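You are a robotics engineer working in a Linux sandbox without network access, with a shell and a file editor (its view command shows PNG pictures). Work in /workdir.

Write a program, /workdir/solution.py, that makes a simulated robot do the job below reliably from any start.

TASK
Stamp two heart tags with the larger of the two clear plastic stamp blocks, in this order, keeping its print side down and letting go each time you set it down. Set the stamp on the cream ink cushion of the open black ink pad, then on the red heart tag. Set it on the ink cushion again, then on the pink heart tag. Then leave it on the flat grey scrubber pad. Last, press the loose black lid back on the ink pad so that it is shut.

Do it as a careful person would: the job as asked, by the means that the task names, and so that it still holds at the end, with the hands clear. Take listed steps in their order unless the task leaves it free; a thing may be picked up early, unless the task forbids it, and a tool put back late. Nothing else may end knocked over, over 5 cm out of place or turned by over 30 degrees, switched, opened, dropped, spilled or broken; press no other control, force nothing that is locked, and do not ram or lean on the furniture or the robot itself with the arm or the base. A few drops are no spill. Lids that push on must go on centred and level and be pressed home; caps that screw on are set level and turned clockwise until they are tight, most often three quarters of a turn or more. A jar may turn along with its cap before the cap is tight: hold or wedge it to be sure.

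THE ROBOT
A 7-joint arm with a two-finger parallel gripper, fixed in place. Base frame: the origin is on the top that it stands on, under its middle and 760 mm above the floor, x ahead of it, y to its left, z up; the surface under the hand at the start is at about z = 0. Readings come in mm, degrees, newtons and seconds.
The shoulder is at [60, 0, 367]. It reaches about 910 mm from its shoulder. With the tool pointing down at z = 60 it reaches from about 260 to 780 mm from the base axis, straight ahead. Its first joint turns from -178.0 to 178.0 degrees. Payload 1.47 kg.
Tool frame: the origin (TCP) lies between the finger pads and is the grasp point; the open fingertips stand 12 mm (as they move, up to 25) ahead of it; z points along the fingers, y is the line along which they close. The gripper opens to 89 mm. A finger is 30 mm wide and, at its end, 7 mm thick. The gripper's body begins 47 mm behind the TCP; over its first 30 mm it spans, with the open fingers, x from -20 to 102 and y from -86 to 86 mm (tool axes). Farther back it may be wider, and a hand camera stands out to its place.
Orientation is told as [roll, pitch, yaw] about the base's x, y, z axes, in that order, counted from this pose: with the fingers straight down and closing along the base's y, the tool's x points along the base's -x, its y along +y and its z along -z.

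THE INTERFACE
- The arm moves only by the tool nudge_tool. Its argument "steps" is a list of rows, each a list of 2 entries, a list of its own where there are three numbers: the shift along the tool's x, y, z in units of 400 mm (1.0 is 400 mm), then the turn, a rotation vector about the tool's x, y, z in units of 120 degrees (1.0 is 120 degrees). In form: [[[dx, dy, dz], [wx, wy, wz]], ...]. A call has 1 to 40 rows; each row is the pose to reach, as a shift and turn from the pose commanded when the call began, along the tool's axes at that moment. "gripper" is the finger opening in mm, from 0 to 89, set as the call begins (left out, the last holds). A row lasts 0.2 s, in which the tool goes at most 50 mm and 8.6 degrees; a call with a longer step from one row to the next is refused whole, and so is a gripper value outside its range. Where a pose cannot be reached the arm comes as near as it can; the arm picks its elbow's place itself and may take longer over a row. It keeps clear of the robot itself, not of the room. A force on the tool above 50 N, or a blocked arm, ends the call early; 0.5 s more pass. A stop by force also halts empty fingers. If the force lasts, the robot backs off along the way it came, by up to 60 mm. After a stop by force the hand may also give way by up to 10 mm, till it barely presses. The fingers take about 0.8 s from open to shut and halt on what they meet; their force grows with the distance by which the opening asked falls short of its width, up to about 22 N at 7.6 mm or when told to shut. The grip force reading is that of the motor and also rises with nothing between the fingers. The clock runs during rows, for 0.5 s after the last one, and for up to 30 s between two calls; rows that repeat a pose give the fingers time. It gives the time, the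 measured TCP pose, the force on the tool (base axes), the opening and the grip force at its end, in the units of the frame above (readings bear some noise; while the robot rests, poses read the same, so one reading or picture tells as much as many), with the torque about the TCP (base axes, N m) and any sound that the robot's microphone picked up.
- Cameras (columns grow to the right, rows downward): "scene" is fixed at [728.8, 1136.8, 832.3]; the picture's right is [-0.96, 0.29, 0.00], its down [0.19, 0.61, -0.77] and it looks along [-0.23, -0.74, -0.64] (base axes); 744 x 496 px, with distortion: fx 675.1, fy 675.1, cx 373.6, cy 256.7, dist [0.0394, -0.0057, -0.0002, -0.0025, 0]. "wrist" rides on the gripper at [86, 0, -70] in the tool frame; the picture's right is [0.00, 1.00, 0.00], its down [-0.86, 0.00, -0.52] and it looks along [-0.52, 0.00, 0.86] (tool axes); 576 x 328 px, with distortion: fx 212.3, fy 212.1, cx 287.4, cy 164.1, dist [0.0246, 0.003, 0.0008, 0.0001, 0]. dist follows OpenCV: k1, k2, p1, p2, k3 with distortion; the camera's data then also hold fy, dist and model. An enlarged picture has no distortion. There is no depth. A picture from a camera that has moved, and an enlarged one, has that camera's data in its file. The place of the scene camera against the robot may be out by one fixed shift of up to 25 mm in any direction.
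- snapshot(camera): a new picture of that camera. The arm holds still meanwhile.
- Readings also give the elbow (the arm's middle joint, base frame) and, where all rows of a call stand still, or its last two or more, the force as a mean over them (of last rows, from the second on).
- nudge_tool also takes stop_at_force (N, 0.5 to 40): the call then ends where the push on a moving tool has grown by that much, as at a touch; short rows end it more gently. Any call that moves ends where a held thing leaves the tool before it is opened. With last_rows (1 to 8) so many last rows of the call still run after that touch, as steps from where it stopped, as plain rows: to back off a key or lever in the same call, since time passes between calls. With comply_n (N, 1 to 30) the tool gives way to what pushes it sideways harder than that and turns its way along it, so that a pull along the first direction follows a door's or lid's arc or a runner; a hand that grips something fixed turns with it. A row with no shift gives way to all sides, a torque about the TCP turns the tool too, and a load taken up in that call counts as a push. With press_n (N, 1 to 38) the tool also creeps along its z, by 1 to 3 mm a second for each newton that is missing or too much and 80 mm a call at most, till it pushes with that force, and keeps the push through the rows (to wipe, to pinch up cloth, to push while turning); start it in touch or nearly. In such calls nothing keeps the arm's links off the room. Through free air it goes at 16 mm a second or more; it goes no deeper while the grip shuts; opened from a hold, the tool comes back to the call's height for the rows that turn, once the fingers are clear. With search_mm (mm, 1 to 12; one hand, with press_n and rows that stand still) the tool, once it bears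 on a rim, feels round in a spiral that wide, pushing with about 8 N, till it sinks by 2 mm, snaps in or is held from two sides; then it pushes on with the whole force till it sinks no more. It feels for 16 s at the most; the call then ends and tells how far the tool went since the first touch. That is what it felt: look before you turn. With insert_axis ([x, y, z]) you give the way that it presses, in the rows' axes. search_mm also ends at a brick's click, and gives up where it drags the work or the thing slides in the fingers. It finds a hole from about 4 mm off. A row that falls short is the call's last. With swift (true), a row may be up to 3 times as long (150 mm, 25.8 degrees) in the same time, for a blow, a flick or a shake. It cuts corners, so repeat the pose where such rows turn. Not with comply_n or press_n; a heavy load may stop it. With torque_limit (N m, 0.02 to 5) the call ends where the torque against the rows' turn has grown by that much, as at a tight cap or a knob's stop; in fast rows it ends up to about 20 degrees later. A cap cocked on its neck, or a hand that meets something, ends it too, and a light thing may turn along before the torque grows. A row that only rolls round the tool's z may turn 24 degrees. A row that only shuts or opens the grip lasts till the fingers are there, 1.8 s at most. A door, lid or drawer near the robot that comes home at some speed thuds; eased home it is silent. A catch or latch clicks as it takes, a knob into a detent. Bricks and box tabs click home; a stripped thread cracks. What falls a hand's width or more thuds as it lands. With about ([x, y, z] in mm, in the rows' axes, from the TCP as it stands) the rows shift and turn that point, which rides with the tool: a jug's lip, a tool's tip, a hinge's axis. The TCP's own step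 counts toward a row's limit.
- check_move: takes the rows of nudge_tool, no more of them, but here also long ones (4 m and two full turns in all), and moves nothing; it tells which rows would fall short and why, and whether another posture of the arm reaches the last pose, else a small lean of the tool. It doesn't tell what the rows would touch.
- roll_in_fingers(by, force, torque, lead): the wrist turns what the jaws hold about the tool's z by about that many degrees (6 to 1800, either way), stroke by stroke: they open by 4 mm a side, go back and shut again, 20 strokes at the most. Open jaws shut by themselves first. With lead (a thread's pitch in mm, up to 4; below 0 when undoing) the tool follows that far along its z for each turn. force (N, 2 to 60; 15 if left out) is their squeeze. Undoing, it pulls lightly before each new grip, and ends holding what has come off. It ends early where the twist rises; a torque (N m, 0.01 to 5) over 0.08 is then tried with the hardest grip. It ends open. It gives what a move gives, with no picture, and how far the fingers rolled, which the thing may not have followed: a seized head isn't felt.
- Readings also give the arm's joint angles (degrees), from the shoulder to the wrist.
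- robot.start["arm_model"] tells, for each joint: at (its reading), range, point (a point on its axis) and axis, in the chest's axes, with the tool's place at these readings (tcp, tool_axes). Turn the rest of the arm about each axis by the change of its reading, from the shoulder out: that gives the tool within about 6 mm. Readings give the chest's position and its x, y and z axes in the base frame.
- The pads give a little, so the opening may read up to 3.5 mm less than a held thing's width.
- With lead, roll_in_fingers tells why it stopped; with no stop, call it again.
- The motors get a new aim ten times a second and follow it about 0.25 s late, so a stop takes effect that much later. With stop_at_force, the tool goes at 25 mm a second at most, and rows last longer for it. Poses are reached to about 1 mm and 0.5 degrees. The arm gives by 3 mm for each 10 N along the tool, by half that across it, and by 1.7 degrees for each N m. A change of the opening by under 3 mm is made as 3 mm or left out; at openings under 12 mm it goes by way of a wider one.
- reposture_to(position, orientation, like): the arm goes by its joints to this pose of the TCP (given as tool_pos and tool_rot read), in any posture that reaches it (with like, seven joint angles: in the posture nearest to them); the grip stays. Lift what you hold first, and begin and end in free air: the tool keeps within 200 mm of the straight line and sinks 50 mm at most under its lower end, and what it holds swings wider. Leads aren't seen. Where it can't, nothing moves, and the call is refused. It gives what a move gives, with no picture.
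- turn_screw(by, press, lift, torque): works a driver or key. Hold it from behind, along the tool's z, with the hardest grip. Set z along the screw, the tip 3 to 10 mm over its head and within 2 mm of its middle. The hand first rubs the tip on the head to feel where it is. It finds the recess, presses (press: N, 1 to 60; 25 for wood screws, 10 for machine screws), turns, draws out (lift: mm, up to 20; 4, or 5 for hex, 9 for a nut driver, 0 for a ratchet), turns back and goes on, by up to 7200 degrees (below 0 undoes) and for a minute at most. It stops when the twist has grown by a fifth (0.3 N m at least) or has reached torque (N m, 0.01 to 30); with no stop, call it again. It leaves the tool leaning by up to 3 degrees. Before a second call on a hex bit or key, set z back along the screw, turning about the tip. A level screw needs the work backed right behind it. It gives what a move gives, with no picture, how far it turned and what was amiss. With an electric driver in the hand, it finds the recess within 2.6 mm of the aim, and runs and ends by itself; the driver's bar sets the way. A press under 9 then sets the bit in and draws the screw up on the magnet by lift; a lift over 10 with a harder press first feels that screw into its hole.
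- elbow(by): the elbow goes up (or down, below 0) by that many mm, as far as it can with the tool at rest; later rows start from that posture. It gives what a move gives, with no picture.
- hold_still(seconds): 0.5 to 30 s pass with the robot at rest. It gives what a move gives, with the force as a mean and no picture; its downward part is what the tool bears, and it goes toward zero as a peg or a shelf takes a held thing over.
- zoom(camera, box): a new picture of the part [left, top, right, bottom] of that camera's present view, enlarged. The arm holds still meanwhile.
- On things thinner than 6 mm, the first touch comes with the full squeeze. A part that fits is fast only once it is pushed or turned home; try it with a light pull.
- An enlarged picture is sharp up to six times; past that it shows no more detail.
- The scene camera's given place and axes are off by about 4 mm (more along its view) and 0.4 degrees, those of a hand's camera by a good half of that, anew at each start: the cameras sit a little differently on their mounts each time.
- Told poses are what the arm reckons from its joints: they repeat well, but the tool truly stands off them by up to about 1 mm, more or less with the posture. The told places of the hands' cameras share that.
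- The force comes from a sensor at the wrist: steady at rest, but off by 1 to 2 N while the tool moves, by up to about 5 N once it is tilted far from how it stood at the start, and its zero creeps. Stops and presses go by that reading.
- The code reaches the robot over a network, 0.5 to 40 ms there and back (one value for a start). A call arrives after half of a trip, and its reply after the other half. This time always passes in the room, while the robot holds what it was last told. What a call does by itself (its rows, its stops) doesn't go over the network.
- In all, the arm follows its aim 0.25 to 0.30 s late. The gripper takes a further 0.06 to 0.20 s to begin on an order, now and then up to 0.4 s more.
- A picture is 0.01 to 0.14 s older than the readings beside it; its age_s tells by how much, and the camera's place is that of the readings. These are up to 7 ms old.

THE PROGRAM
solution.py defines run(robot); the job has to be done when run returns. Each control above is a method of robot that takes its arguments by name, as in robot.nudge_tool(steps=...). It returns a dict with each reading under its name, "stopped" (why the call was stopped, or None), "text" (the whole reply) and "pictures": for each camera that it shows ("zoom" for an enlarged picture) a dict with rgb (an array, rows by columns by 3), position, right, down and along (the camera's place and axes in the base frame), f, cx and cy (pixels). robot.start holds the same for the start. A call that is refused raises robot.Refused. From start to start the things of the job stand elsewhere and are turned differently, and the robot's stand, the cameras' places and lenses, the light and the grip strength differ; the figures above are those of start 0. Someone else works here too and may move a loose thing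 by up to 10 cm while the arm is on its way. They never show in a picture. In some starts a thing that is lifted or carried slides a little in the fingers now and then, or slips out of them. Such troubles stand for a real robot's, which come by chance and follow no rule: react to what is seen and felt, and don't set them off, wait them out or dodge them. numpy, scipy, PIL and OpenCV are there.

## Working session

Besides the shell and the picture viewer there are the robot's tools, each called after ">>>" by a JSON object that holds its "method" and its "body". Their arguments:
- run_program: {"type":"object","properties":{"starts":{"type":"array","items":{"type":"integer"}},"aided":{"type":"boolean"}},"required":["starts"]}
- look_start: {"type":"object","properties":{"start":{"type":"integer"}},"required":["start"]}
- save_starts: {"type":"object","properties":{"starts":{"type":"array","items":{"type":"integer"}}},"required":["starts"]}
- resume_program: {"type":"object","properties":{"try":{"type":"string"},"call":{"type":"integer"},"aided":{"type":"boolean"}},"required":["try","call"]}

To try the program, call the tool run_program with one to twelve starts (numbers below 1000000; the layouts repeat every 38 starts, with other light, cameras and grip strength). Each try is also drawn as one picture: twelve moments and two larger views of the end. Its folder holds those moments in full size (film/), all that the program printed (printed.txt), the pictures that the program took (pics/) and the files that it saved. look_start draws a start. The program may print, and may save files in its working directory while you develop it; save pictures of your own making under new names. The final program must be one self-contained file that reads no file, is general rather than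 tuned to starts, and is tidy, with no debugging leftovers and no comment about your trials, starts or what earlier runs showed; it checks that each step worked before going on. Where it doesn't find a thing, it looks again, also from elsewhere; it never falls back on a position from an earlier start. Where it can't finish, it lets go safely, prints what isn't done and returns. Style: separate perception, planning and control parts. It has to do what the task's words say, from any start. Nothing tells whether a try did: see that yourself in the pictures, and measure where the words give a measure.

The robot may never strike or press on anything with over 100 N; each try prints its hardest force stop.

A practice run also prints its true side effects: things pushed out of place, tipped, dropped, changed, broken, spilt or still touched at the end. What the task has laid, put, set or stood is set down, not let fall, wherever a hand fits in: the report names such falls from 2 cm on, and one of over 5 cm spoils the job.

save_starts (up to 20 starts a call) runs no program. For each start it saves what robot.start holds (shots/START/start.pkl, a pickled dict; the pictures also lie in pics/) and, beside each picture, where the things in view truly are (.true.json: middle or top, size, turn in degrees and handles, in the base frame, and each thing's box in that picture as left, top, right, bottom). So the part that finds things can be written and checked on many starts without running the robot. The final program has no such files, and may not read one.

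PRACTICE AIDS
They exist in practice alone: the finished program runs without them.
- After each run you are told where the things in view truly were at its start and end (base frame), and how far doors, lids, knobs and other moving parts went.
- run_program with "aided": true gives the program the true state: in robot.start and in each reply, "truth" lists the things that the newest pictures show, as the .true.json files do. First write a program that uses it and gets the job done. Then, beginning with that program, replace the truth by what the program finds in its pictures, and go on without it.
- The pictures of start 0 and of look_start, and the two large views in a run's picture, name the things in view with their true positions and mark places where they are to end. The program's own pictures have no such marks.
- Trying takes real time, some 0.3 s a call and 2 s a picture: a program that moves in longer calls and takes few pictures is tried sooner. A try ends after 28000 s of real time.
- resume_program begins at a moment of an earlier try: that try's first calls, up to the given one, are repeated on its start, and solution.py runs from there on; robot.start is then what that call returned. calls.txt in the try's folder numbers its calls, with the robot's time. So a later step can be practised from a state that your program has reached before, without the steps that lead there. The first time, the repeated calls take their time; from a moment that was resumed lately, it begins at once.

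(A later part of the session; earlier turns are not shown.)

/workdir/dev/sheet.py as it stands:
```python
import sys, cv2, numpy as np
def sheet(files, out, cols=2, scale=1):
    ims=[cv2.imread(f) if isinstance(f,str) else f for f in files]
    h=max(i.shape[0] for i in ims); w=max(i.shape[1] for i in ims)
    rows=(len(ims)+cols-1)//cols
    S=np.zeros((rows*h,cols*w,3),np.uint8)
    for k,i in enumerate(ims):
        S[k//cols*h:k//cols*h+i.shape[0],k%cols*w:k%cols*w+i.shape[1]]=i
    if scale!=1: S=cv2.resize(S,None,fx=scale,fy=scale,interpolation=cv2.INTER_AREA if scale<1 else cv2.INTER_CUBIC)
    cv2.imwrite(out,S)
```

View /workdir/dev/a.png

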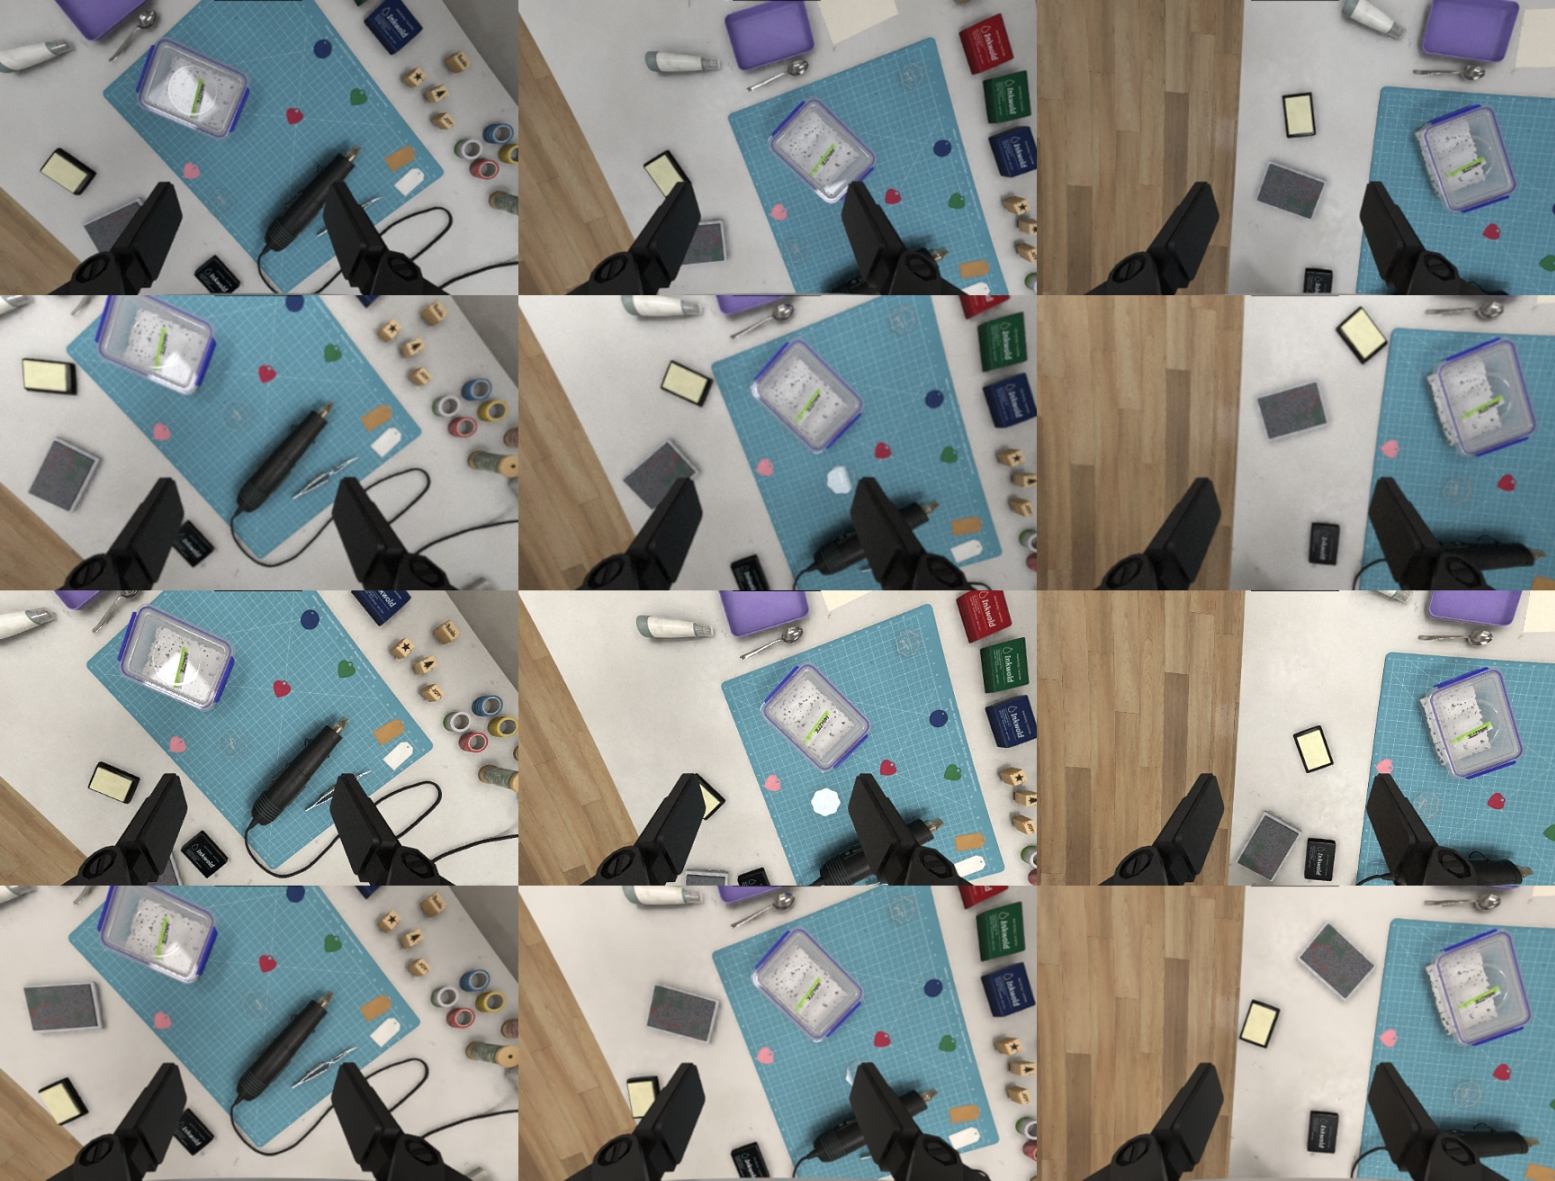

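View /workdir/dev/b.png

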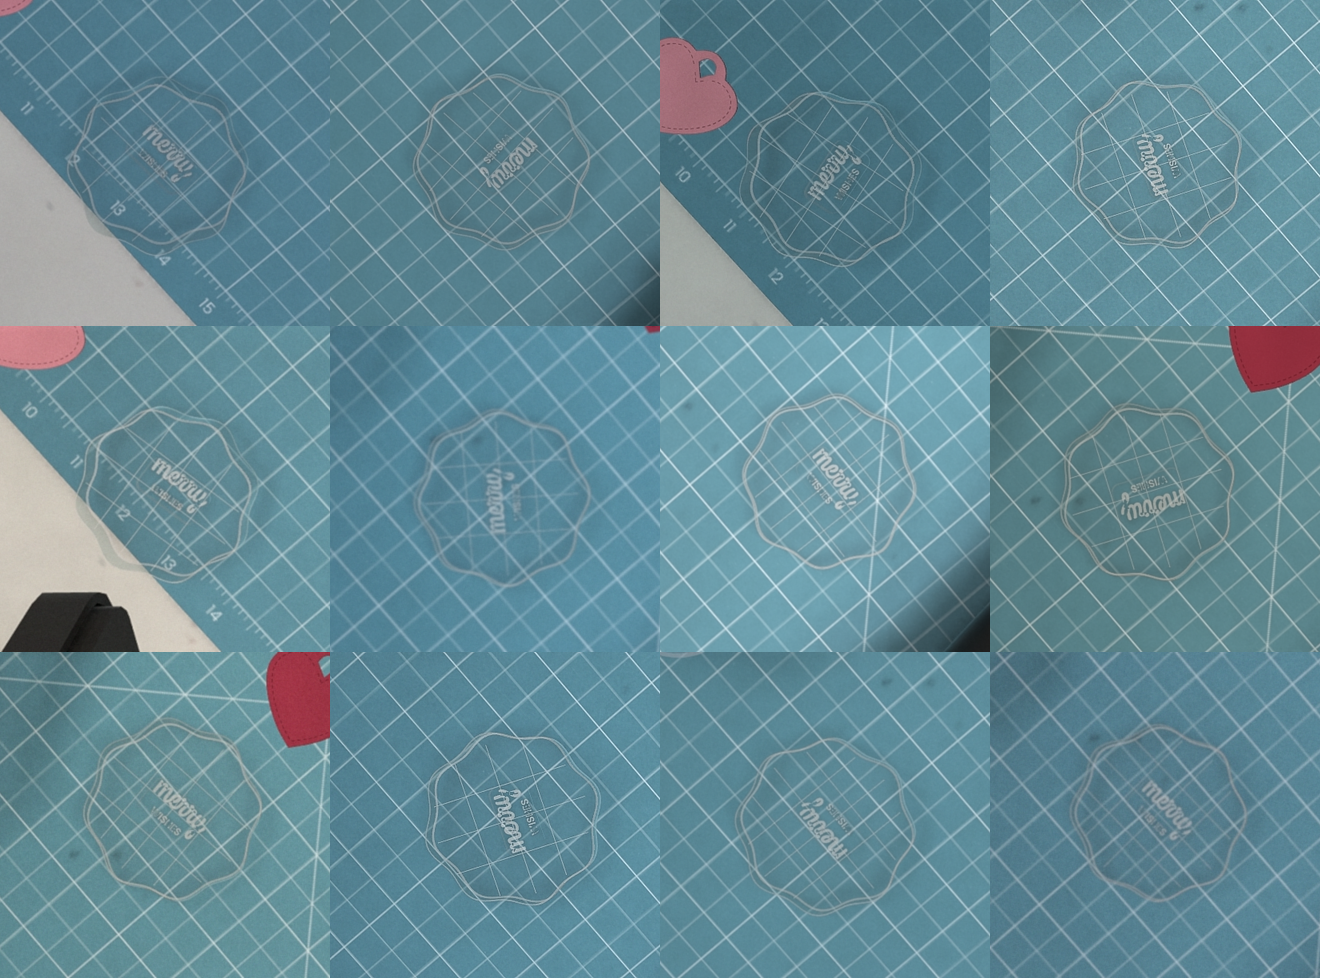

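```bash
cd /workdir; cat > dev/an1.py <<'E'
import sys,glob,pickle,numpy as np,cv2
sys.path.insert(0,'dev')
from sheet import *
def proj(p,X):
    d=X-p['position']; z=d@p['along']; x=d@p['right']/z; y=d@p['down']/z
    if 'dist' in p:
        k1,k2,p1,p2,k3=p['dist']; r=x*x+y*y; s=1+k1*r+k2*r*r
        x,y=x*s+2*p1*x*y+p2*(r+2*x*x),y*s+p1*(r+2*y*y)+2*p2*x*y
    return np.stack([p['cx']+p['f']*x,p['cy']+p.get('fy',p['f'])*y],-1)
def rect(p,c,yaw,z,half,res):
    g=np.arange(-half,half+res/2,res); U,V=np.meshgrid(g,g); a=np.radians(yaw)
    X=np.stack([c[0]+U*np.cos(a)-V*np.sin(a),c[1]+U*np.sin(a)+V*np.cos(a),0*U+z],-1)
    m=proj(p,X).astype(np.float32); return cv2.remap(p['rgb'],m[...,0],m[...,1],cv2.INTER_LINEAR)
if __name__=='__main__':
    np.set_printoptions(precision=2,suppress=True,linewidth=200)
    for f in sorted(glob.glob('runs/007_*/data.pkl'))[:12]:
        d=pickle.load(open(f,'rb')); T=d[-1]['truth']; T={**d[3]['truth'],**T}
        p=[x for x in d if x['tag']=='survey'][0]['pic']; p2=[x for x in d if x['tag']=='survey'][2]['pic']
        def col(p,c,z,h): return np.median(rect(p,c,0,z,h,1).reshape(-1,3),0)
        pk=np.array(T['pink']['centre']); tab=col(p2,pk+[-60,60,0],0,8)
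        pad=T['watermark ink pad']['centre']
        out=[col(p,T['red']['centre'],3,6),col(p,pk,3,6),col(p2,pad,14,12),col(p2,T['stamp scrubber']['centre'],14,30),col(p2,T['ink pad lid']['centre'],11,20),col(p,np.array(T['red']['centre'])+[40,-10,0],3,12)]
        near=[x for x in d if x['tag']=='near' and x['name'] in('ink pad lid','watermark ink pad')]
        print(f[9:16],tab,*[o/tab for o in out],'|',*[np.median(x['pic']['rgb'][:40,200:380].reshape(-1,3),0)/tab for x in near[::2]])
    d=pickle.load(open('runs/007_start16/data.pkl','rb'))
    ims=[]
    for x in d:
        if x.get('name') in('red','pink') or (x.get('name')=='large clear stamp' and x['tag']=='near'):
            t=x['truth'][x['name']]; ims.append(rect(x['pic'],t['centre'],t['yaw'],t['foot_top_z'][1],40 if 'stamp' in x['name'] else 30,.125 if 'stamp' in x['name'] else .1)[...,::-1])
    sheet(ims,'dev/a.png',2)
E
python3 dev/an1.py
```

```text
start1/ [196. 196. 195.] [0.65 0.21 0.31] [0.87 0.58 0.65] [1.05 1.04 0.88] [0.38 0.39 0.41] [0.17 0.19 0.19] [0.44 0.65 0.74] | [0.77 0.77 0.76] [0.57 0.56 0.56]
start11 [89. 89. 93.] [1.47 0.47 0.65] [1.91 1.22 1.27] [2.47 2.4  1.87] [1.01 1.   0.97] [0.43 0.46 0.45] [0.98 1.42 1.49] | [1.78 1.73 1.6 ] [0.51 0.49 0.46]
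start12 [192. 198. 165.] [0.64 0.22 0.37] [0.81 0.53 0.7 ] [1.01 1.01 1.01] [0.37 0.38 0.47] [0.19 0.21 0.26] [0.42 0.64 0.85] | [0.76 0.77 0.9 ] [0.73 0.74 0.87]
start16 [240. 235. 225.] [0.68 0.23 0.32] [0.83 0.54 0.61] [1.05 1.05 0.89] [0.36 0.37 0.38] [0.18 0.19 0.2 ] [0.45 0.66 0.75] | [0.89 0.89 0.88] [0.62 0.62 0.61]
start17 [237. 230. 217.] [0.72 0.25 0.35] [0.87 0.57 0.64] [1.07 1.07 0.9 ] [0.41 0.42 0.44] [0.23 0.25 0.26] [0.49 0.71 0.81] | [0.75 0.75 0.75] [0.27 0.26 0.24]
start21 [196. 206. 205.] [0.72 0.25 0.36] [0.85 0.55 0.62] [1.05 1.03 0.89] [0.39 0.4  0.42] [0.24 0.26 0.28] [0.49 0.72 0.82] | [1.   0.99 0.99] [0.83 0.83 0.82]
start24 [235. 226. 215.] [0.65 0.22 0.31] [0.79 0.52 0.58] [1.03 1.02 0.86] [0.43 0.43 0.46] [0.23 0.24 0.26] [0.44 0.65 0.73] | [0.74 0.74 0.74] [0.63 0.63 0.63]
start27 [226. 217. 199.] [0.69 0.24 0.33] [0.81 0.53 0.58] [1.04 1.04 0.89] [0.39 0.4  0.42] [0.23 0.24 0.25] [0.47 0.69 0.78] | [0.78 0.78 0.77] [0.15 0.15 0.15]
start3/ [212. 205. 189.] [0.78 0.27 0.38] [0.95 0.62 0.7 ] [1.1  1.1  0.94] [0.43 0.43 0.45] [0.23 0.25 0.26] [0.53 0.78 0.88] | [0.77 0.78 0.77] [0.14 0.14 0.13]
start30 [209. 212. 207.] [0.67 0.23 0.32] [0.83 0.54 0.61] [1.05 1.05 0.89] [0.4  0.41 0.43] [0.21 0.22 0.24] [0.43 0.65 0.73] | [0.74 0.74 0.74] [0.79 0.79 0.79]
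start5/ [205. 206. 200.] [0.67 0.22 0.33] [0.88 0.59 0.65] [1.02 1.01 0.87] [0.4  0.41 0.43] [0.2  0.22 0.23] [0.45 0.67 0.75] | [0.84 0.84 0.83] [0.78 0.78 0.77]
start8/ [202. 199. 195.] [0.76 0.26 0.37] [0.91 0.59 0.66] [1.17 1.17 0.99] [0.42 0.43 0.45] [0.21 0.23 0.24] [0.52 0.77 0.87] | [0.8  0.8  0.79] [0.76 0.76 0.76]
```

View /workdir/dev/a.png

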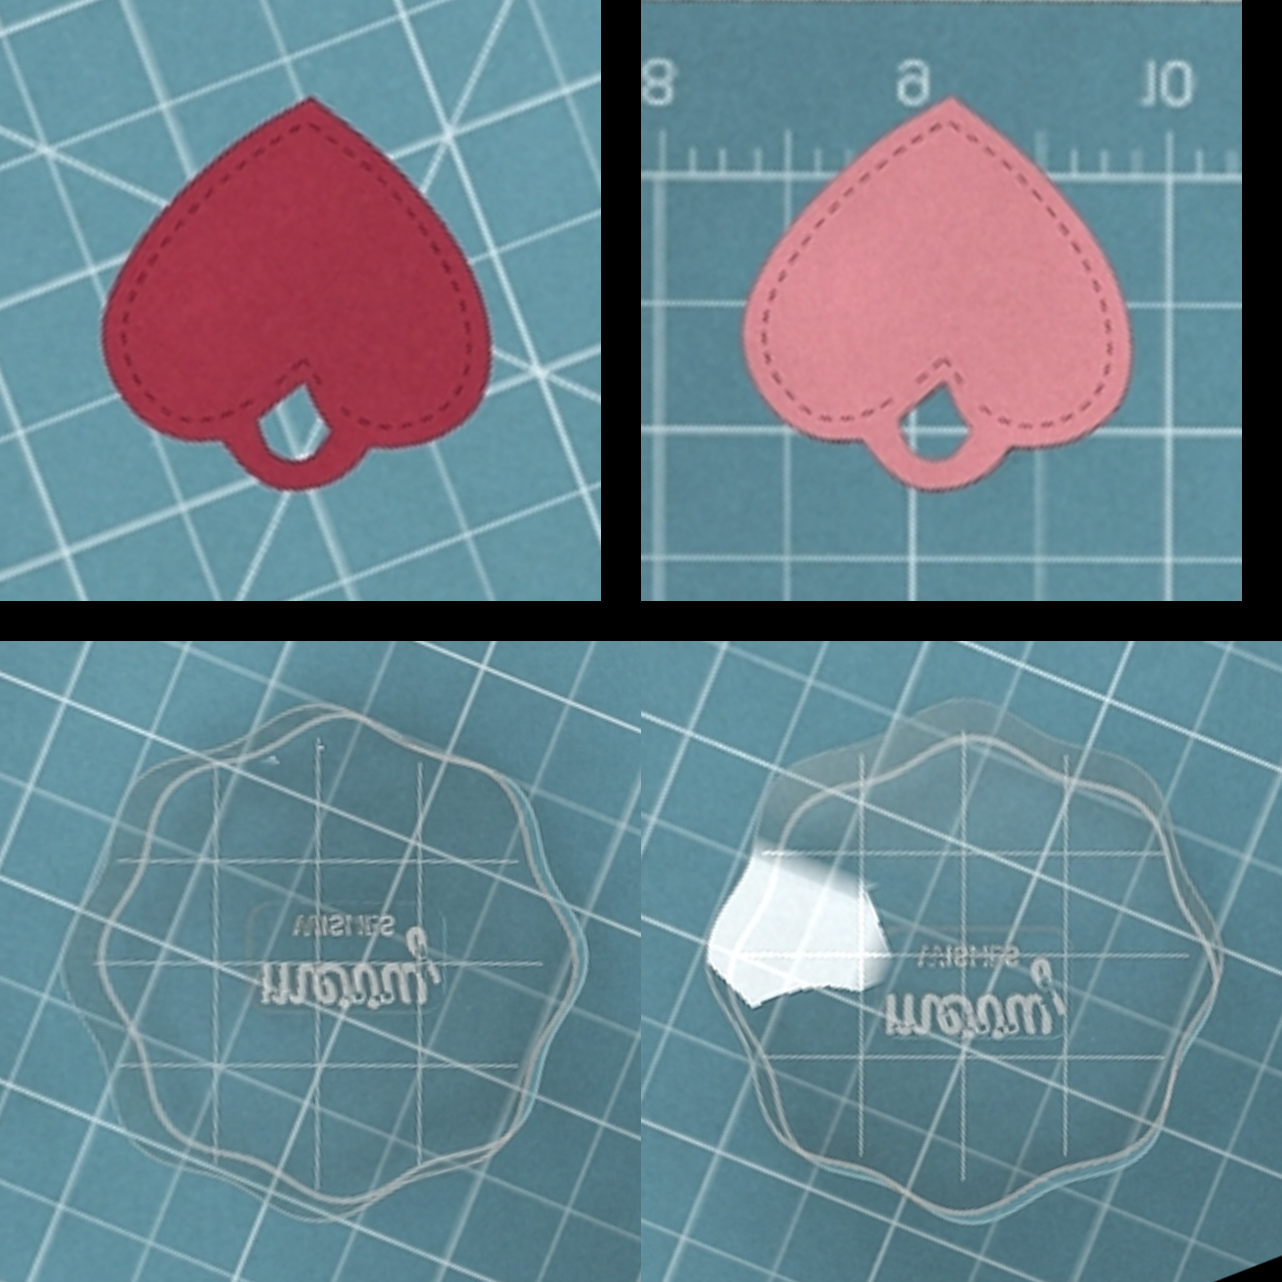

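```bash
cd /workdir; mkdir -p src; cat > src/10_head.py <<'E'
"""Stamp two heart tags with the large clear stamp, park it on the scrubber and shut the ink pad.

Lengths are in mm, angles in degrees and forces in N, in the robot's base frame unless noted.
A tool pose is [x, y, z, yaw, lean]: lean tips the fingers towards the hand camera's side.
"""
from dataclasses import dataclass, replace
from functools import cached_property

import cv2
import numpy as np
from scipy import ndimage, optimize, signal, sparse
from scipy.sparse.csgraph import dijkstra
from scipy.spatial.transform import Rotation

# ======================================================================================
# The robot and the things
# ======================================================================================

TOOL_DOWN = np.diag([-1.0, 1.0, -1.0])
SHOULDER = np.array([60.0, 0.0, 367.0])
WRIST_BEHIND_TCP, WRIST_OFF_AXIS, WRIST_REACH = 247.0, 76.0, 649.0
PLATE_CENTRE, PLATE_SIZE, PLATE_TOP = (0.0, 45.0), (270.0, 360.0), 118.0
CAMERA_IN_TOOL = np.array([86.0, 0.0, -70.0])
WIDE_OPEN = 89.0
FINGER_HALF_WIDTH = 15.0

MAT_TOP = 3.0
CLUTTER_TOP = 62.0          # height taken for whatever else lies about
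STAMP_HEIGHT, STAMP_WIDTH = 13.0, 60.0
LID_SIZE, LID_HEIGHT = (94.0, 65.0), 11.0
CUSHION_SIZE, CUSHION_TOP = (76.0, 48.0), 14.0
PAD_RIM, PAD_SEAT, PAD_SHUT = 10.3, 7.5, 6.0    # heights of the lid's lower edge on the ink pad
FELT_SIZE, SCRUBBER_SIZE, SCRUBBER_TOP = (128.0, 88.0), (140.0, 100.0), 14.0


def wrap(angle, period=360.0):
    return (angle + period / 2) % period - period / 2


def heading(angle):
    return np.array([np.cos(np.radians(angle)), np.sin(np.radians(angle))])


def turned(points, angle):
    """Flat points turned counter-clockwise about the origin."""
    c, s = heading(angle)
    return np.asarray(points) @ np.array([[c, s], [-s, c]])


def azimuth(point):
    return np.degrees(np.arctan2(point[1] - SHOULDER[1], point[0] - SHOULDER[0]))


def radius(point):
    return np.hypot(point[0] - SHOULDER[0], point[1] - SHOULDER[1])


def at_height(points, z):
    points = np.asarray(points, float)
    return np.concatenate([points, np.full(points.shape[:-1] + (1,), z)], axis=-1)


def tool_axes(yaw, lean):
    return Rotation.from_euler("ZY", [yaw, lean], degrees=True).as_matrix() @ TOOL_DOWN


def tip_reach(opening):
    """How far the fingertips stand ahead of the TCP at an opening."""
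    return float(np.interp(opening, [0, 20, 40, 62, 70, 80, 89],
                           [24.2, 25.1, 24.0, 20.5, 18.6, 15.6, 12.2]))


def box_corners(xs, ys, zs):
    return np.array([[x, y, z] for x in xs for y in ys for z in zs], float)


def rounded_rectangle(size, corner, inset=0.0):
    """Outline of a rectangle with round corners, drawn in by inset."""
    core = np.array(size) / 2 - corner
    points = []
    for quarter, signs in enumerate([(1, 1), (-1, 1), (-1, -1), (1, -1)]):
        for angle in np.linspace(0, 90, 5) + 90 * quarter:
            points.append(core * signs + max(corner - inset, 0.0) * heading(angle))
    return np.array(points)


def rounded_block(size, corner, bottom, top, fillet):
    """Points whose convex hull is a block with round corners and a round top edge."""
    rings = [at_height(rounded_rectangle(size, corner), bottom)]
    for angle in (0, 30, 60, 90):
        c, s = heading(angle)
        rings.append(at_height(rounded_rectangle(size, corner, fillet * (1 - c)),
                               top - fillet * (1 - s)))
    return np.vstack(rings)


def heart_outline():
    half = np.array([(0, -18.7), (5, -15), (10, -10.5), (14.5, -5.2), (18, 0.5), (19.4, 5.5),
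                     (18.5, 11), (15, 14.8), (10.5, 16), (7, 15.8), (4.5, 19.2), (0, 20.7)])
    return np.vstack([half, half[-2:0:-1] * [-1, 1]])


def scallop(mean_radius, depth=1.6, count=192):
    """Points and normal directions (radians) of the stamp block's eight-lobed rim."""
    phi = np.linspace(0, 2 * np.pi, count, endpoint=False)
    r = mean_radius + depth * np.cos(8 * phi)
    normal = phi + np.arctan2(8 * depth * np.sin(8 * phi), r)
    return np.column_stack([r * np.cos(phi), r * np.sin(phi)]), normal


@dataclass(frozen=True, eq=False)
class Kind:
    """What a thing looks like from above."""
    name: str
    outline: np.ndarray     # of its coloured face
    top: float              # height of that face over the thing's foot
    period: float           # the turn after which it looks the same
    colour: str = ""
    surround: str = ""      # colour round the face; "" for anything but its own
    rests_at: float = 0.0   # usual height of its foot

    @property
    def extent(self):
        return float(np.linalg.norm(self.outline, axis=1).max())


STAMP = Kind("large clear stamp", scallop(30.9)[0], STAMP_HEIGHT, 45, rests_at=MAT_TOP)
CUSHION = Kind("ink cushion", rounded_rectangle(CUSHION_SIZE, 2), CUSHION_TOP, 180, "cream", "dark")
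RED_TAG = Kind("red heart tag", heart_outline(), 0.3, 360, "red", rests_at=MAT_TOP)
PINK_TAG = Kind("pink heart tag", heart_outline(), 0.3, 360, "pink", rests_at=MAT_TOP)
SCRUBBER = Kind("scrubber", rounded_rectangle(FELT_SIZE, 3), SCRUBBER_TOP, 180, "grey", "light")
LID = Kind("ink pad lid", rounded_rectangle(LID_SIZE, 4), LID_HEIGHT, 180, "black")

LID_BODY = rounded_block(LID_SIZE, 4.0, 0.0, LID_HEIGHT, 1.2)
CUSHION_BODY = rounded_block(CUSHION_SIZE, 1.5, PAD_RIM, CUSHION_TOP, 1.0)
STAMP_RIMS = ((3.5, 30.4), (13.0, 30.7))    # height and mean radius of the lower and upper rim


@dataclass(frozen=True, eq=False)
class Sighting:
    """Where a thing was seen."""
    kind: Kind
    xy: np.ndarray
    foot: float
    yaw: float
    score: float = 0.0

    @property
    def top(self):
        return self.foot + self.kind.top

    def distance(self, other):
        return float(np.linalg.norm(self.xy - other.xy))


E
cat > src/20_perc.py <<'E'
# ======================================================================================
# Perception
# ======================================================================================

def ramp(values, zero, one):
    return np.clip((values - zero) / (one - zero), 0, 1)


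def band(values, low, high, soft):
    return ramp(values, low - soft, low) * ramp(values, high + soft, high)


def ground_grid(centre, half, step):
    """Flat points of a square grid, rows along y and columns along x."""
    ticks = np.arange(-np.ceil(half / step), np.ceil(half / step) + 1) * step
    return np.stack(np.meshgrid(centre[0] + ticks, centre[1] + ticks), axis=-1)


def white_balance(rgb):
    """Channel gains that make the bright, nearly neutral table top grey."""
    pixels = cv2.blur(rgb, (5, 5)).reshape(-1, 3).astype(float) + 1
    pale = pixels[(pixels.min(1) > 0.75 * pixels.max(1)) & (pixels.max(1) < 250)]
    table = np.median(pale[pale[:, 1] >= np.median(pale[:, 1])], axis=0)
    return table[1] / table


def finger_hulls(opening):
    """Convex parts (tool frame) that cover both fingers and their links, with some margin."""
    inner, tip = opening / 2, tip_reach(opening)
    pad = box_corners((-17, 17), (inner - 1.5, inner + 10), (tip + 2,))
    knuckle = box_corners((-18, 18), (inner - 1.5, inner + 20), (tip - 32,))
    link = box_corners((-22, 22), (inner - 9, inner + 34), (tip - 33, tip - 75))
    return [part * [1, side, 1] for part in (np.vstack([pad, knuckle]), link) for side in (1, -1)]


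class View:
    """A picture, its camera and the pixels that the hand does not hide."""

    def __init__(self, picture, shift=(0, 0, 0), gains=(1, 1, 1), hidden_by=()):
        self.origin = np.asarray(picture["position"], float) + shift
        self.axes = np.array([picture["right"], picture["down"], picture["along"]], float)
        self.focal = np.array([picture["f"], picture.get("fy", picture["f"])], float)
        self.centre = np.array([picture["cx"], picture["cy"]], float)
        self.dist = picture.get("dist", np.zeros(5))
        self.rgb = picture["rgb"].astype(np.float32) * np.float32(gains)
        self.seen = np.ones(self.rgb.shape[:2], np.float32)
        self.seen[:3] = 0
        for part in hidden_by:
            corners = np.clip(self.project(part), -5000, 5000).astype(np.int32)
            cv2.fillConvexPoly(self.seen, cv2.convexHull(corners), 0)

    def project(self, points):
        local = (points - self.origin) @ self.axes.T
        flat = local[..., :2] / np.maximum(local[..., 2:], 1.0)
        x, y = np.moveaxis(np.clip(flat, -4, 4), -1, 0)
        k1, k2, p1, p2, k3 = self.dist
        rr = x * x + y * y
        gain = 1 + rr * (k1 + rr * (k2 + rr * k3))
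        return np.stack([x * gain + 2 * p1 * x * y + p2 * (rr + 2 * x * x),
                         y * gain + 2 * p2 * x * y + p1 * (rr + 2 * y * y)],
                        axis=-1) * self.focal + self.centre

    def pixel_size(self, point):
        return float((point - self.origin) @ self.axes[2] / self.focal[0])

    def flatten(self, image, grid, z):
        """The image as it would lie on a level plane, and where that plane is seen."""
        pixels = self.project(at_height(grid, z)).astype(np.float32)
        flat = cv2.remap(image, pixels, None, cv2.INTER_LINEAR, borderMode=cv2.BORDER_REPLICATE)
        return flat, (cv2.remap(self.seen, pixels, None, cv2.INTER_LINEAR) > 0.99).astype(np.float32)

    @cached_property
    def colours(self):
        """How well each pixel fits each colour name, from 0 to 1."""
        red, green, blue = np.moveaxis(cv2.GaussianBlur(self.rgb, (0, 0), 0.8) + 4, -1, 0)
        warm, cool = np.log(red / green), np.log(blue / green)
        mat = band(warm, -0.7, -0.24, 0.08) * band(cool, 0.04, 0.28, 0.06)
        white = np.percentile((green / (1 - 0.3 * mat))[self.seen > 0], 85)
        level = green / white
        return {
            "mat": mat * ramp(level, 0.2, 0.3),
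            "table": band(warm, -0.04, 0.04, 0.04) * band(cool, -0.05, 0.05, 0.04) * ramp(level, 0.5, 0.6),
            "red": ramp(warm, 0.6, 0.75) * band(cool, 0.15, 0.7, 0.1),
            "pink": band(warm, 0.28, 0.55, 0.12) * band(cool, 0.03, 0.22, 0.06) * ramp(level, 0.25, 0.35),
            "cream": band(warm, -0.06, 0.06, 0.06) * band(cool, -0.3, -0.09, 0.05) * ramp(level, 0.5, 0.65),
            "grey": band(level, 0.2, 0.56, 0.1) * band(cool, -0.15, 0.2, 0.1) * band(warm, -0.2, 0.4, 0.1),
            "black": ramp(level, 0.42, 0.3) * ramp(np.abs(blue - red) / white, 0.13, 0.08)
                     * ramp(np.abs(green - red) / white, 0.13, 0.08),
            "dark": ramp(level, 0.65, 0.45),
            "light": ramp(level, 0.45, 0.58),
        }


def correlate(image, template):
    return signal.fftconvolve(image, template[::-1, ::-1], mode="same")


def paint(outline, yaw, step, half):
    """Filled outline on a small grid like ground_grid's."""
    reach = int(np.ceil(half / step))
    mask = np.zeros((2 * reach + 1, 2 * reach + 1), np.uint8)
    cv2.fillPoly(mask, [np.round((turned(outline, yaw) / step + reach) * 16).astype(np.int32)], 1, shift=4)
    return mask


def match_colour_shape(view, kind, centre, search, step, foot, yaws, least_seen):
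    """Best place for the kind's face: its colour inside the outline and the surround outside."""
    rim = 5.0
    half = kind.extent + rim + 2 * step
    grid = ground_grid(centre, search + half, step)
    inner, seen = view.flatten(view.colours[kind.colour], grid, foot + kind.top)
    outer = view.flatten(view.colours[kind.surround], grid, foot + kind.top)[0] if kind.surround else 1 - inner
    wanted = np.linalg.norm(grid - centre, axis=-1) <= search
    best = None
    for yaw in yaws:
        face = paint(kind.outline, yaw, step, half)
        around = (cv2.distanceTransform(1 - face, cv2.DIST_L2, 5) * step <= rim) & (face == 0)
        score = wanted.astype(float)
        for image, mask in ((inner, face.astype(np.float32)), (outer, around.astype(np.float32))):
            area = correlate(seen, mask)
            score *= correlate(image * seen, mask) / np.maximum(area, 1) * (area > least_seen * mask.sum())
        peak = np.unravel_index(np.argmax(score), score.shape)
        if best is None or score[peak] > best.score:
            best = Sighting(kind, grid[peak], foot, float(yaw), float(score[peak]))
    return best


def detect_by_colour(view, kind, centre, search, foot, least_seen=0.9):
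    """Coarse search over all turns, then a finer one round the best."""
    rough = match_colour_shape(view, kind, centre, search, 3.0 if search > 150 else 2.0, foot,
                               np.arange(0, kind.period, kind.period / 18), least_seen)
    spread = kind.period / 36
    return match_colour_shape(view, kind, rough.xy, 5, 0.7, foot,
                              rough.yaw + np.linspace(-spread, spread, 7), least_seen)


def posed(body, x, y, z, yaw, pitch=0.0):
    return Rotation.from_euler("ZY", [yaw, pitch], degrees=True).apply(body) + [x, y, z]


def silhouette(view, body, params, count=240):
    """Body points evenly spread along its outline in the picture, and outward normals there."""
    pixels = view.project(posed(body, *params))
    hull = cv2.convexHull(pixels.astype(np.float32), returnPoints=False).ravel()
    sides = pixels[np.roll(hull, -1)] - pixels[hull]
    lengths = np.linalg.norm(sides, axis=1)
    ends = np.cumsum(lengths)
    along = (np.arange(count) + 0.5) / count * ends[-1]
    side = np.searchsorted(ends, along)
    back = ((ends[side] - along) / lengths[side])[:, None]
    points = back * body[hull[side]] + (1 - back) * body[np.roll(hull, -1)[side]]
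    return points, sides[side, ::-1] * [1, -1] / lengths[side, None]


def nearest_edges(view, pixels, normals, reach, sign):
    """Offsets along the normals to the strongest step in brightness, and which can be trusted."""
    grey = view.rgb.mean(axis=2)
    offsets = np.arange(-reach - 2, reach + 2.01, 0.5)
    tracks = (pixels[:, None] + offsets[:, None] * normals[:, None]).astype(np.float32)
    profiles = cv2.remap(cv2.GaussianBlur(grey, (0, 0), 0.8), tracks, None, cv2.INTER_CUBIC)
    slopes = sign * ndimage.gaussian_filter1d(profiles, 1.5, axis=1, order=1)
    peaks = slopes[:, 1:-1].argmax(axis=1) + 1
    before, top, after = (slopes[np.arange(len(peaks)), peaks + k] for k in (-1, 0, 1))
    found = offsets[peaks] + 0.25 * (before - after) / np.minimum(before - 2 * top + after, -1e-6)
    seen = cv2.remap(view.seen, tracks, None, cv2.INTER_LINEAR).min(axis=1) > 0.99
    return found, seen, seen & (top > 0.02 * np.percentile(grey, 90)) & (top >= np.maximum(before, after))


def fit_silhouette(view, body, sign, params, free):
    """Fit [x, y, z, yaw, pitch] of a convex body to its edges in the picture.

    sign is +1 for a body darker than its surround. Gives the parameters and the share of
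    the visible outline that lies on an edge.
    """
    params, free, share = np.array(params, float), list(free), 0.0
    for reach in (6.0, 3.0, 1.5, 1.0):
        scale = view.pixel_size(params[:3])
        points, normals = silhouette(view, body, params)
        pixels = view.project(posed(points, *params))
        offsets, seen, sharp = nearest_edges(view, pixels, normals, np.ceil(reach / scale), sign)
        if sharp.sum() < 30:
            return params, 0.0
        edges = pixels + offsets[:, None] * normals

        def misfit(values):
            trial = params.copy()
            trial[free] = values
            return (((view.project(posed(points, *trial)) - edges) * normals).sum(axis=1) * scale)[sharp]

        fit = optimize.least_squares(misfit, params[free], loss="cauchy", f_scale=reach / 5)
        params[free] = fit.x
        share = np.count_nonzero(np.abs(fit.fun) < max(0.5, scale)) / seen.sum()
    return params, share


def edge_directions(view, grid, z, step):
    """Edge direction on a level plane as a complex number of doubled angle; its size, up to 1,
    tells how clear the edge is, whatever its contrast or polarity."""
    flat, seen = view.flatten(view.rgb, grid, z)
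    flat = cv2.GaussianBlur(np.log(flat + 20), (0, 0), 0.35 / step)
    flat = np.dstack([flat.mean(axis=2), 1.5 * (flat[..., 0] - flat[..., 2])])
    slope = cv2.Sobel(flat, cv2.CV_32F, 1, 0) + 1j * cv2.Sobel(flat, cv2.CV_32F, 0, 1)
    energy = ndimage.gaussian_filter((np.abs(slope) ** 2).sum(axis=2), 0.5 / step)
    field = ndimage.gaussian_filter((slope ** 2).sum(axis=2), 0.5 / step)
    noise = np.percentile(energy[seen > 0], 20) if seen.any() else 1.0
    return field / (energy + 2 * noise + 1e-6) * ndimage.minimum_filter(seen, 7)


def match_stamp(view, centre, search, foot):
    """Best place for the stamp's two scalloped rims among the picture's edges."""
    step = 0.6
    half = STAMP.extent + 2
    grid = ground_grid(centre, search + half, step)
    fields = [edge_directions(view, grid, foot + z, step) for z, _ in STAMP_RIMS]
    wanted = np.linalg.norm(grid - centre, axis=-1) <= search
    reach = int(np.ceil(half / step))
    best = None
    for yaw in np.arange(0, STAMP.period, 5.0):
        score = 0
        for field, (_, size) in zip(fields, STAMP_RIMS):
            points, normals = scallop(size)
            columns, rows = np.round(turned(points, yaw) / step + reach).astype(int).T
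            template = np.zeros((2 * reach + 1, 2 * reach + 1), np.complex64)
            template[rows, columns] = np.exp(-2j * (normals + np.radians(yaw))) / (2 * len(points))
            score = score + correlate(field, template).real * wanted
        peak = np.unravel_index(np.argmax(score), score.shape)
        if best is None or score[peak] > best.score:
            best = Sighting(STAMP, grid[peak], foot, float(yaw), float(score[peak]))
    return best


E
cat > dev/load.py <<'E'
import sys,glob,pickle,json,numpy as np,cv2,types,time
sys.path.insert(0,'/workdir/dev')
from sheet import sheet
np.set_printoptions(precision=2,suppress=True,linewidth=200)
def load():
    src=''.join(open(f).read() for f in sorted(glob.glob('/workdir/src/*.py')))
    m=types.ModuleType('sol'); sys.modules['sol']=m; exec(compile(src,'sol','exec'),m.__dict__); return m
S=load()
def mkview(x,gains,shift=(0,0,0)):
    p,R=x['pose']; return S.View(x['pic'],R@np.array(shift,float),gains,[h@R.T+p for h in S.finger_hulls(x['grip'])])
NAMES={'large clear stamp':S.STAMP,'watermark ink pad':S.CUSHION,'red':S.RED_TAG,'pink':S.PINK_TAG,'stamp scrubber':S.SCRUBBER,'ink pad lid':S.LID}
def runs():
    for f in sorted(glob.glob('/workdir/runs/007_*/data.pkl')):
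        d=pickle.load(open(f,'rb')); T={**d[0]['truth'],**d[-1]['truth']}
        g=S.white_balance(np.vstack([x['pic']['rgb'] for x in d if x['tag']=='survey'][:1]))
        yield f.split('/')[-2],d,T,g
E
cat > dev/t1.py <<'E'
from load import *
ims=[]
for name,d,T,g in runs():
    V=[mkview(x,g) for x in d if x['tag']=='survey']
    out=name+' '+str(g)
    t=time.time()
    for n,k in NAMES.items():
        if k is S.STAMP: continue
        res=[S.detect_by_colour(v,k,v.origin[:2],480,k.rests_at) for v in V]
        e=[np.linalg.norm(r.xy-T[n]['centre'][:2]) for r in res]
        out+='\n    %-18s'%n+' '.join('%s%.2f/%3.0f'%('*' if a>15 else ' ',r.score,a) for r,a in zip(res,e))
    print(out,time.time()-t)
    if len(ims)<6:
        v=V[0]; im=v.rgb.clip(0,255).astype(np.uint8)[...,::-1].copy(); im[v.seen==0]=im[v.seen==0]//2+np.uint8([0,0,100]); ims.append(im)
        c=v.colours; ims.append((np.dstack([c['mat'],c['table'],c['grey']])*255).astype(np.uint8))
sheet(ims,'/workdir/dev/a.png')
E
cd dev; python3 t1.py | paste - - - - - - | sed 's/  */ /g; s/watermark ink//; s/stamp scrubber/scr/; s/ink pad lid/lid/'
```

```text
007_start1 [0.99 1. 1.01]	  pad 0.57/ 3 *0.32/ 18 0.73/ 6 0.71/ 8	 red 0.62/ 8 *0.55/393 *0.00/740 0.63/ 7	 pink 0.78/ 7 0.73/ 3 *0.03/158 0.74/ 6	 scr *0.62/841 *0.26/ 71 0.96/ 6 0.95/ 6	 lid *0.63/186 *0.17/656 *0.54/ 29 0.81/ 7 3.0282697677612305
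007_start11 [0.98 1. 1.04]	  pad *0.04/907 *0.01/226 0.73/ 1 0.76/ 2	 red 0.66/ 4 0.59/ 4 0.67/ 2 0.68/ 4	 pink 0.76/ 3 0.74/ 3 *0.17/259 0.76/ 4	 scr *0.62/ 27 *0.56/ 19 0.95/ 1 0.95/ 1	 lid 0.73/ 4 *0.34/183 0.76/ 3 0.79/ 2 2.9707400798797607
007_start12 [1.04 1. 1.02]	  pad 0.46/ 1 0.56/ 5 0.71/ 3 0.75/ 3	 red 0.66/ 1 0.67/ 4 0.68/ 5 0.69/ 4	 pink 0.77/ 5 0.76/ 6 0.75/ 5 0.77/ 4	 scr 0.95/ 4 *0.66/ 22 0.96/ 3 *0.53/ 37	 lid *0.64/189 *0.59/ 23 0.78/ 1 0.80/ 2 3.1223068237304688
007_start16 [0.97 1. 1.05]	  pad 0.37/ 9 *0.02/284 0.78/ 2 0.78/ 2	 red 0.68/ 2 0.52/ 5 0.66/ 3 0.69/ 1	 pink 0.75/ 2 0.74/ 2 *0.18/255 0.73/ 3	 scr *0.60/865 *0.19/635 0.91/ 2 0.96/ 2	 lid 0.72/ 4 *0.36/187 0.77/ 5 0.80/ 3 2.9550440311431885
007_start17 [0.97 1. 1.06]	  pad 0.50/ 2 0.68/ 2 0.59/ 5 *0.03/462	 red 0.63/ 5 0.62/ 3 0.62/ 2 0.65/ 1	 pink 0.80/ 5 0.78/ 4 0.75/ 3 0.76/ 2	 scr 0.97/ 3 0.97/ 2 0.96/ 2 *0.52/363	 lid *0.64/190 *0.61/ 24 0.82/ 3 0.78/ 2 2.9365601539611816
007_start21 [1.04 1. 1.01]	  pad 0.35/ 7 *0.02/220 0.59/ 1 0.64/ 5	 red 0.55/ 2 *0.53/324 0.55/ 6 0.57/ 6	 pink 0.78/ 2 0.74/ 4 0.71/ 6 0.74/ 8	 scr *0.69/ 29 0.98/ 3 0.93/ 4 *0.52/405	 lid *0.63/191 *0.64/ 23 0.79/ 5 0.71/ 2 2.88443660736084
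007_start24 [0.97 1. 1.06]	  pad *0.35/ 20 *0.03/ 44 0.71/ 4 0.66/ 3	 red 0.64/ 7 0.63/ 6 0.63/ 6 0.67/ 7	 pink 0.80/ 3 0.75/ 2 0.74/ 2 0.77/ 2	 scr 0.96/ 3 0.97/ 4 0.95/ 4 *0.51/379	 lid *0.64/194 *0.68/ 21 0.81/ 7 0.80/ 5 3.311814785003662
007_start27 [0.96 1. 1.09]	  pad 0.54/ 4 0.63/ 6 0.67/ 5 *0.04/305	 red 0.68/ 2 0.67/ 1 0.66/ 3 0.69/ 2	 pink 0.80/ 6 0.77/ 5 0.75/ 3 0.77/ 2	 scr *0.51/ 31 *0.22/359 0.97/ 6 0.96/ 6	 lid *0.65/186 *0.58/ 26 0.77/ 4 0.78/ 4 3.0171875953674316
007_start3 [0.97 1. 1.09]	  pad 0.53/ 5 0.64/ 5 0.63/ 3 *0.03/392	 red 0.65/ 6 0.63/ 5 0.64/ 6 0.66/ 8	 pink 0.79/ 3 0.75/ 2 0.76/ 2 0.76/ 3	 scr *0.57/ 34 *0.25/292 0.96/ 3 0.96/ 3	 lid *0.64/193 *0.62/ 24 0.80/ 5 0.77/ 3 3.706461191177368
007_start30 [1.02 1. 1.03]	  pad *0.50/ 17 0.67/ 4 0.74/ 3 *0.04/294	 red 0.68/ 5 0.67/ 6 0.71/ 9 0.72/ 9	 pink 0.79/ 4 0.74/ 7 0.75/ 7 0.77/ 6	 scr 0.96/ 5 *0.22/359 0.96/ 3 0.97/ 3	 lid *0.64/194 *0.63/ 20 0.79/ 2 0.82/ 2 4.268355131149292
007_start5 [1. 1. 1.04]	  pad 0.62/ 5 0.63/ 5 0.67/ 3 *0.03/429	 red 0.64/ 2 *0.47/328 0.66/ 6 0.66/ 5	 pink 0.79/ 7 0.78/ 6 *0.16/260 0.76/ 4	 scr *0.46/887 *0.21/781 0.97/ 5 0.97/ 4	 lid 0.68/ 4 *0.34/185 0.75/ 5 0.76/ 4 4.162744045257568
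007_start8 [0.99 1. 1.02]	  pad 0.52/ 2 0.59/ 1 0.57/ 3 *0.01/455	 red 0.62/ 6 0.61/ 6 0.63/ 10 0.64/ 10	 pink 0.80/ 2 0.77/ 3 0.77/ 4 0.78/ 3	 scr 0.97/ 1 *0.51/ 31 0.96/ 2 0.75/ 5	 lid *0.64/191 *0.61/ 24 0.82/ 3 0.78/ 3 3.4354512691497803
```

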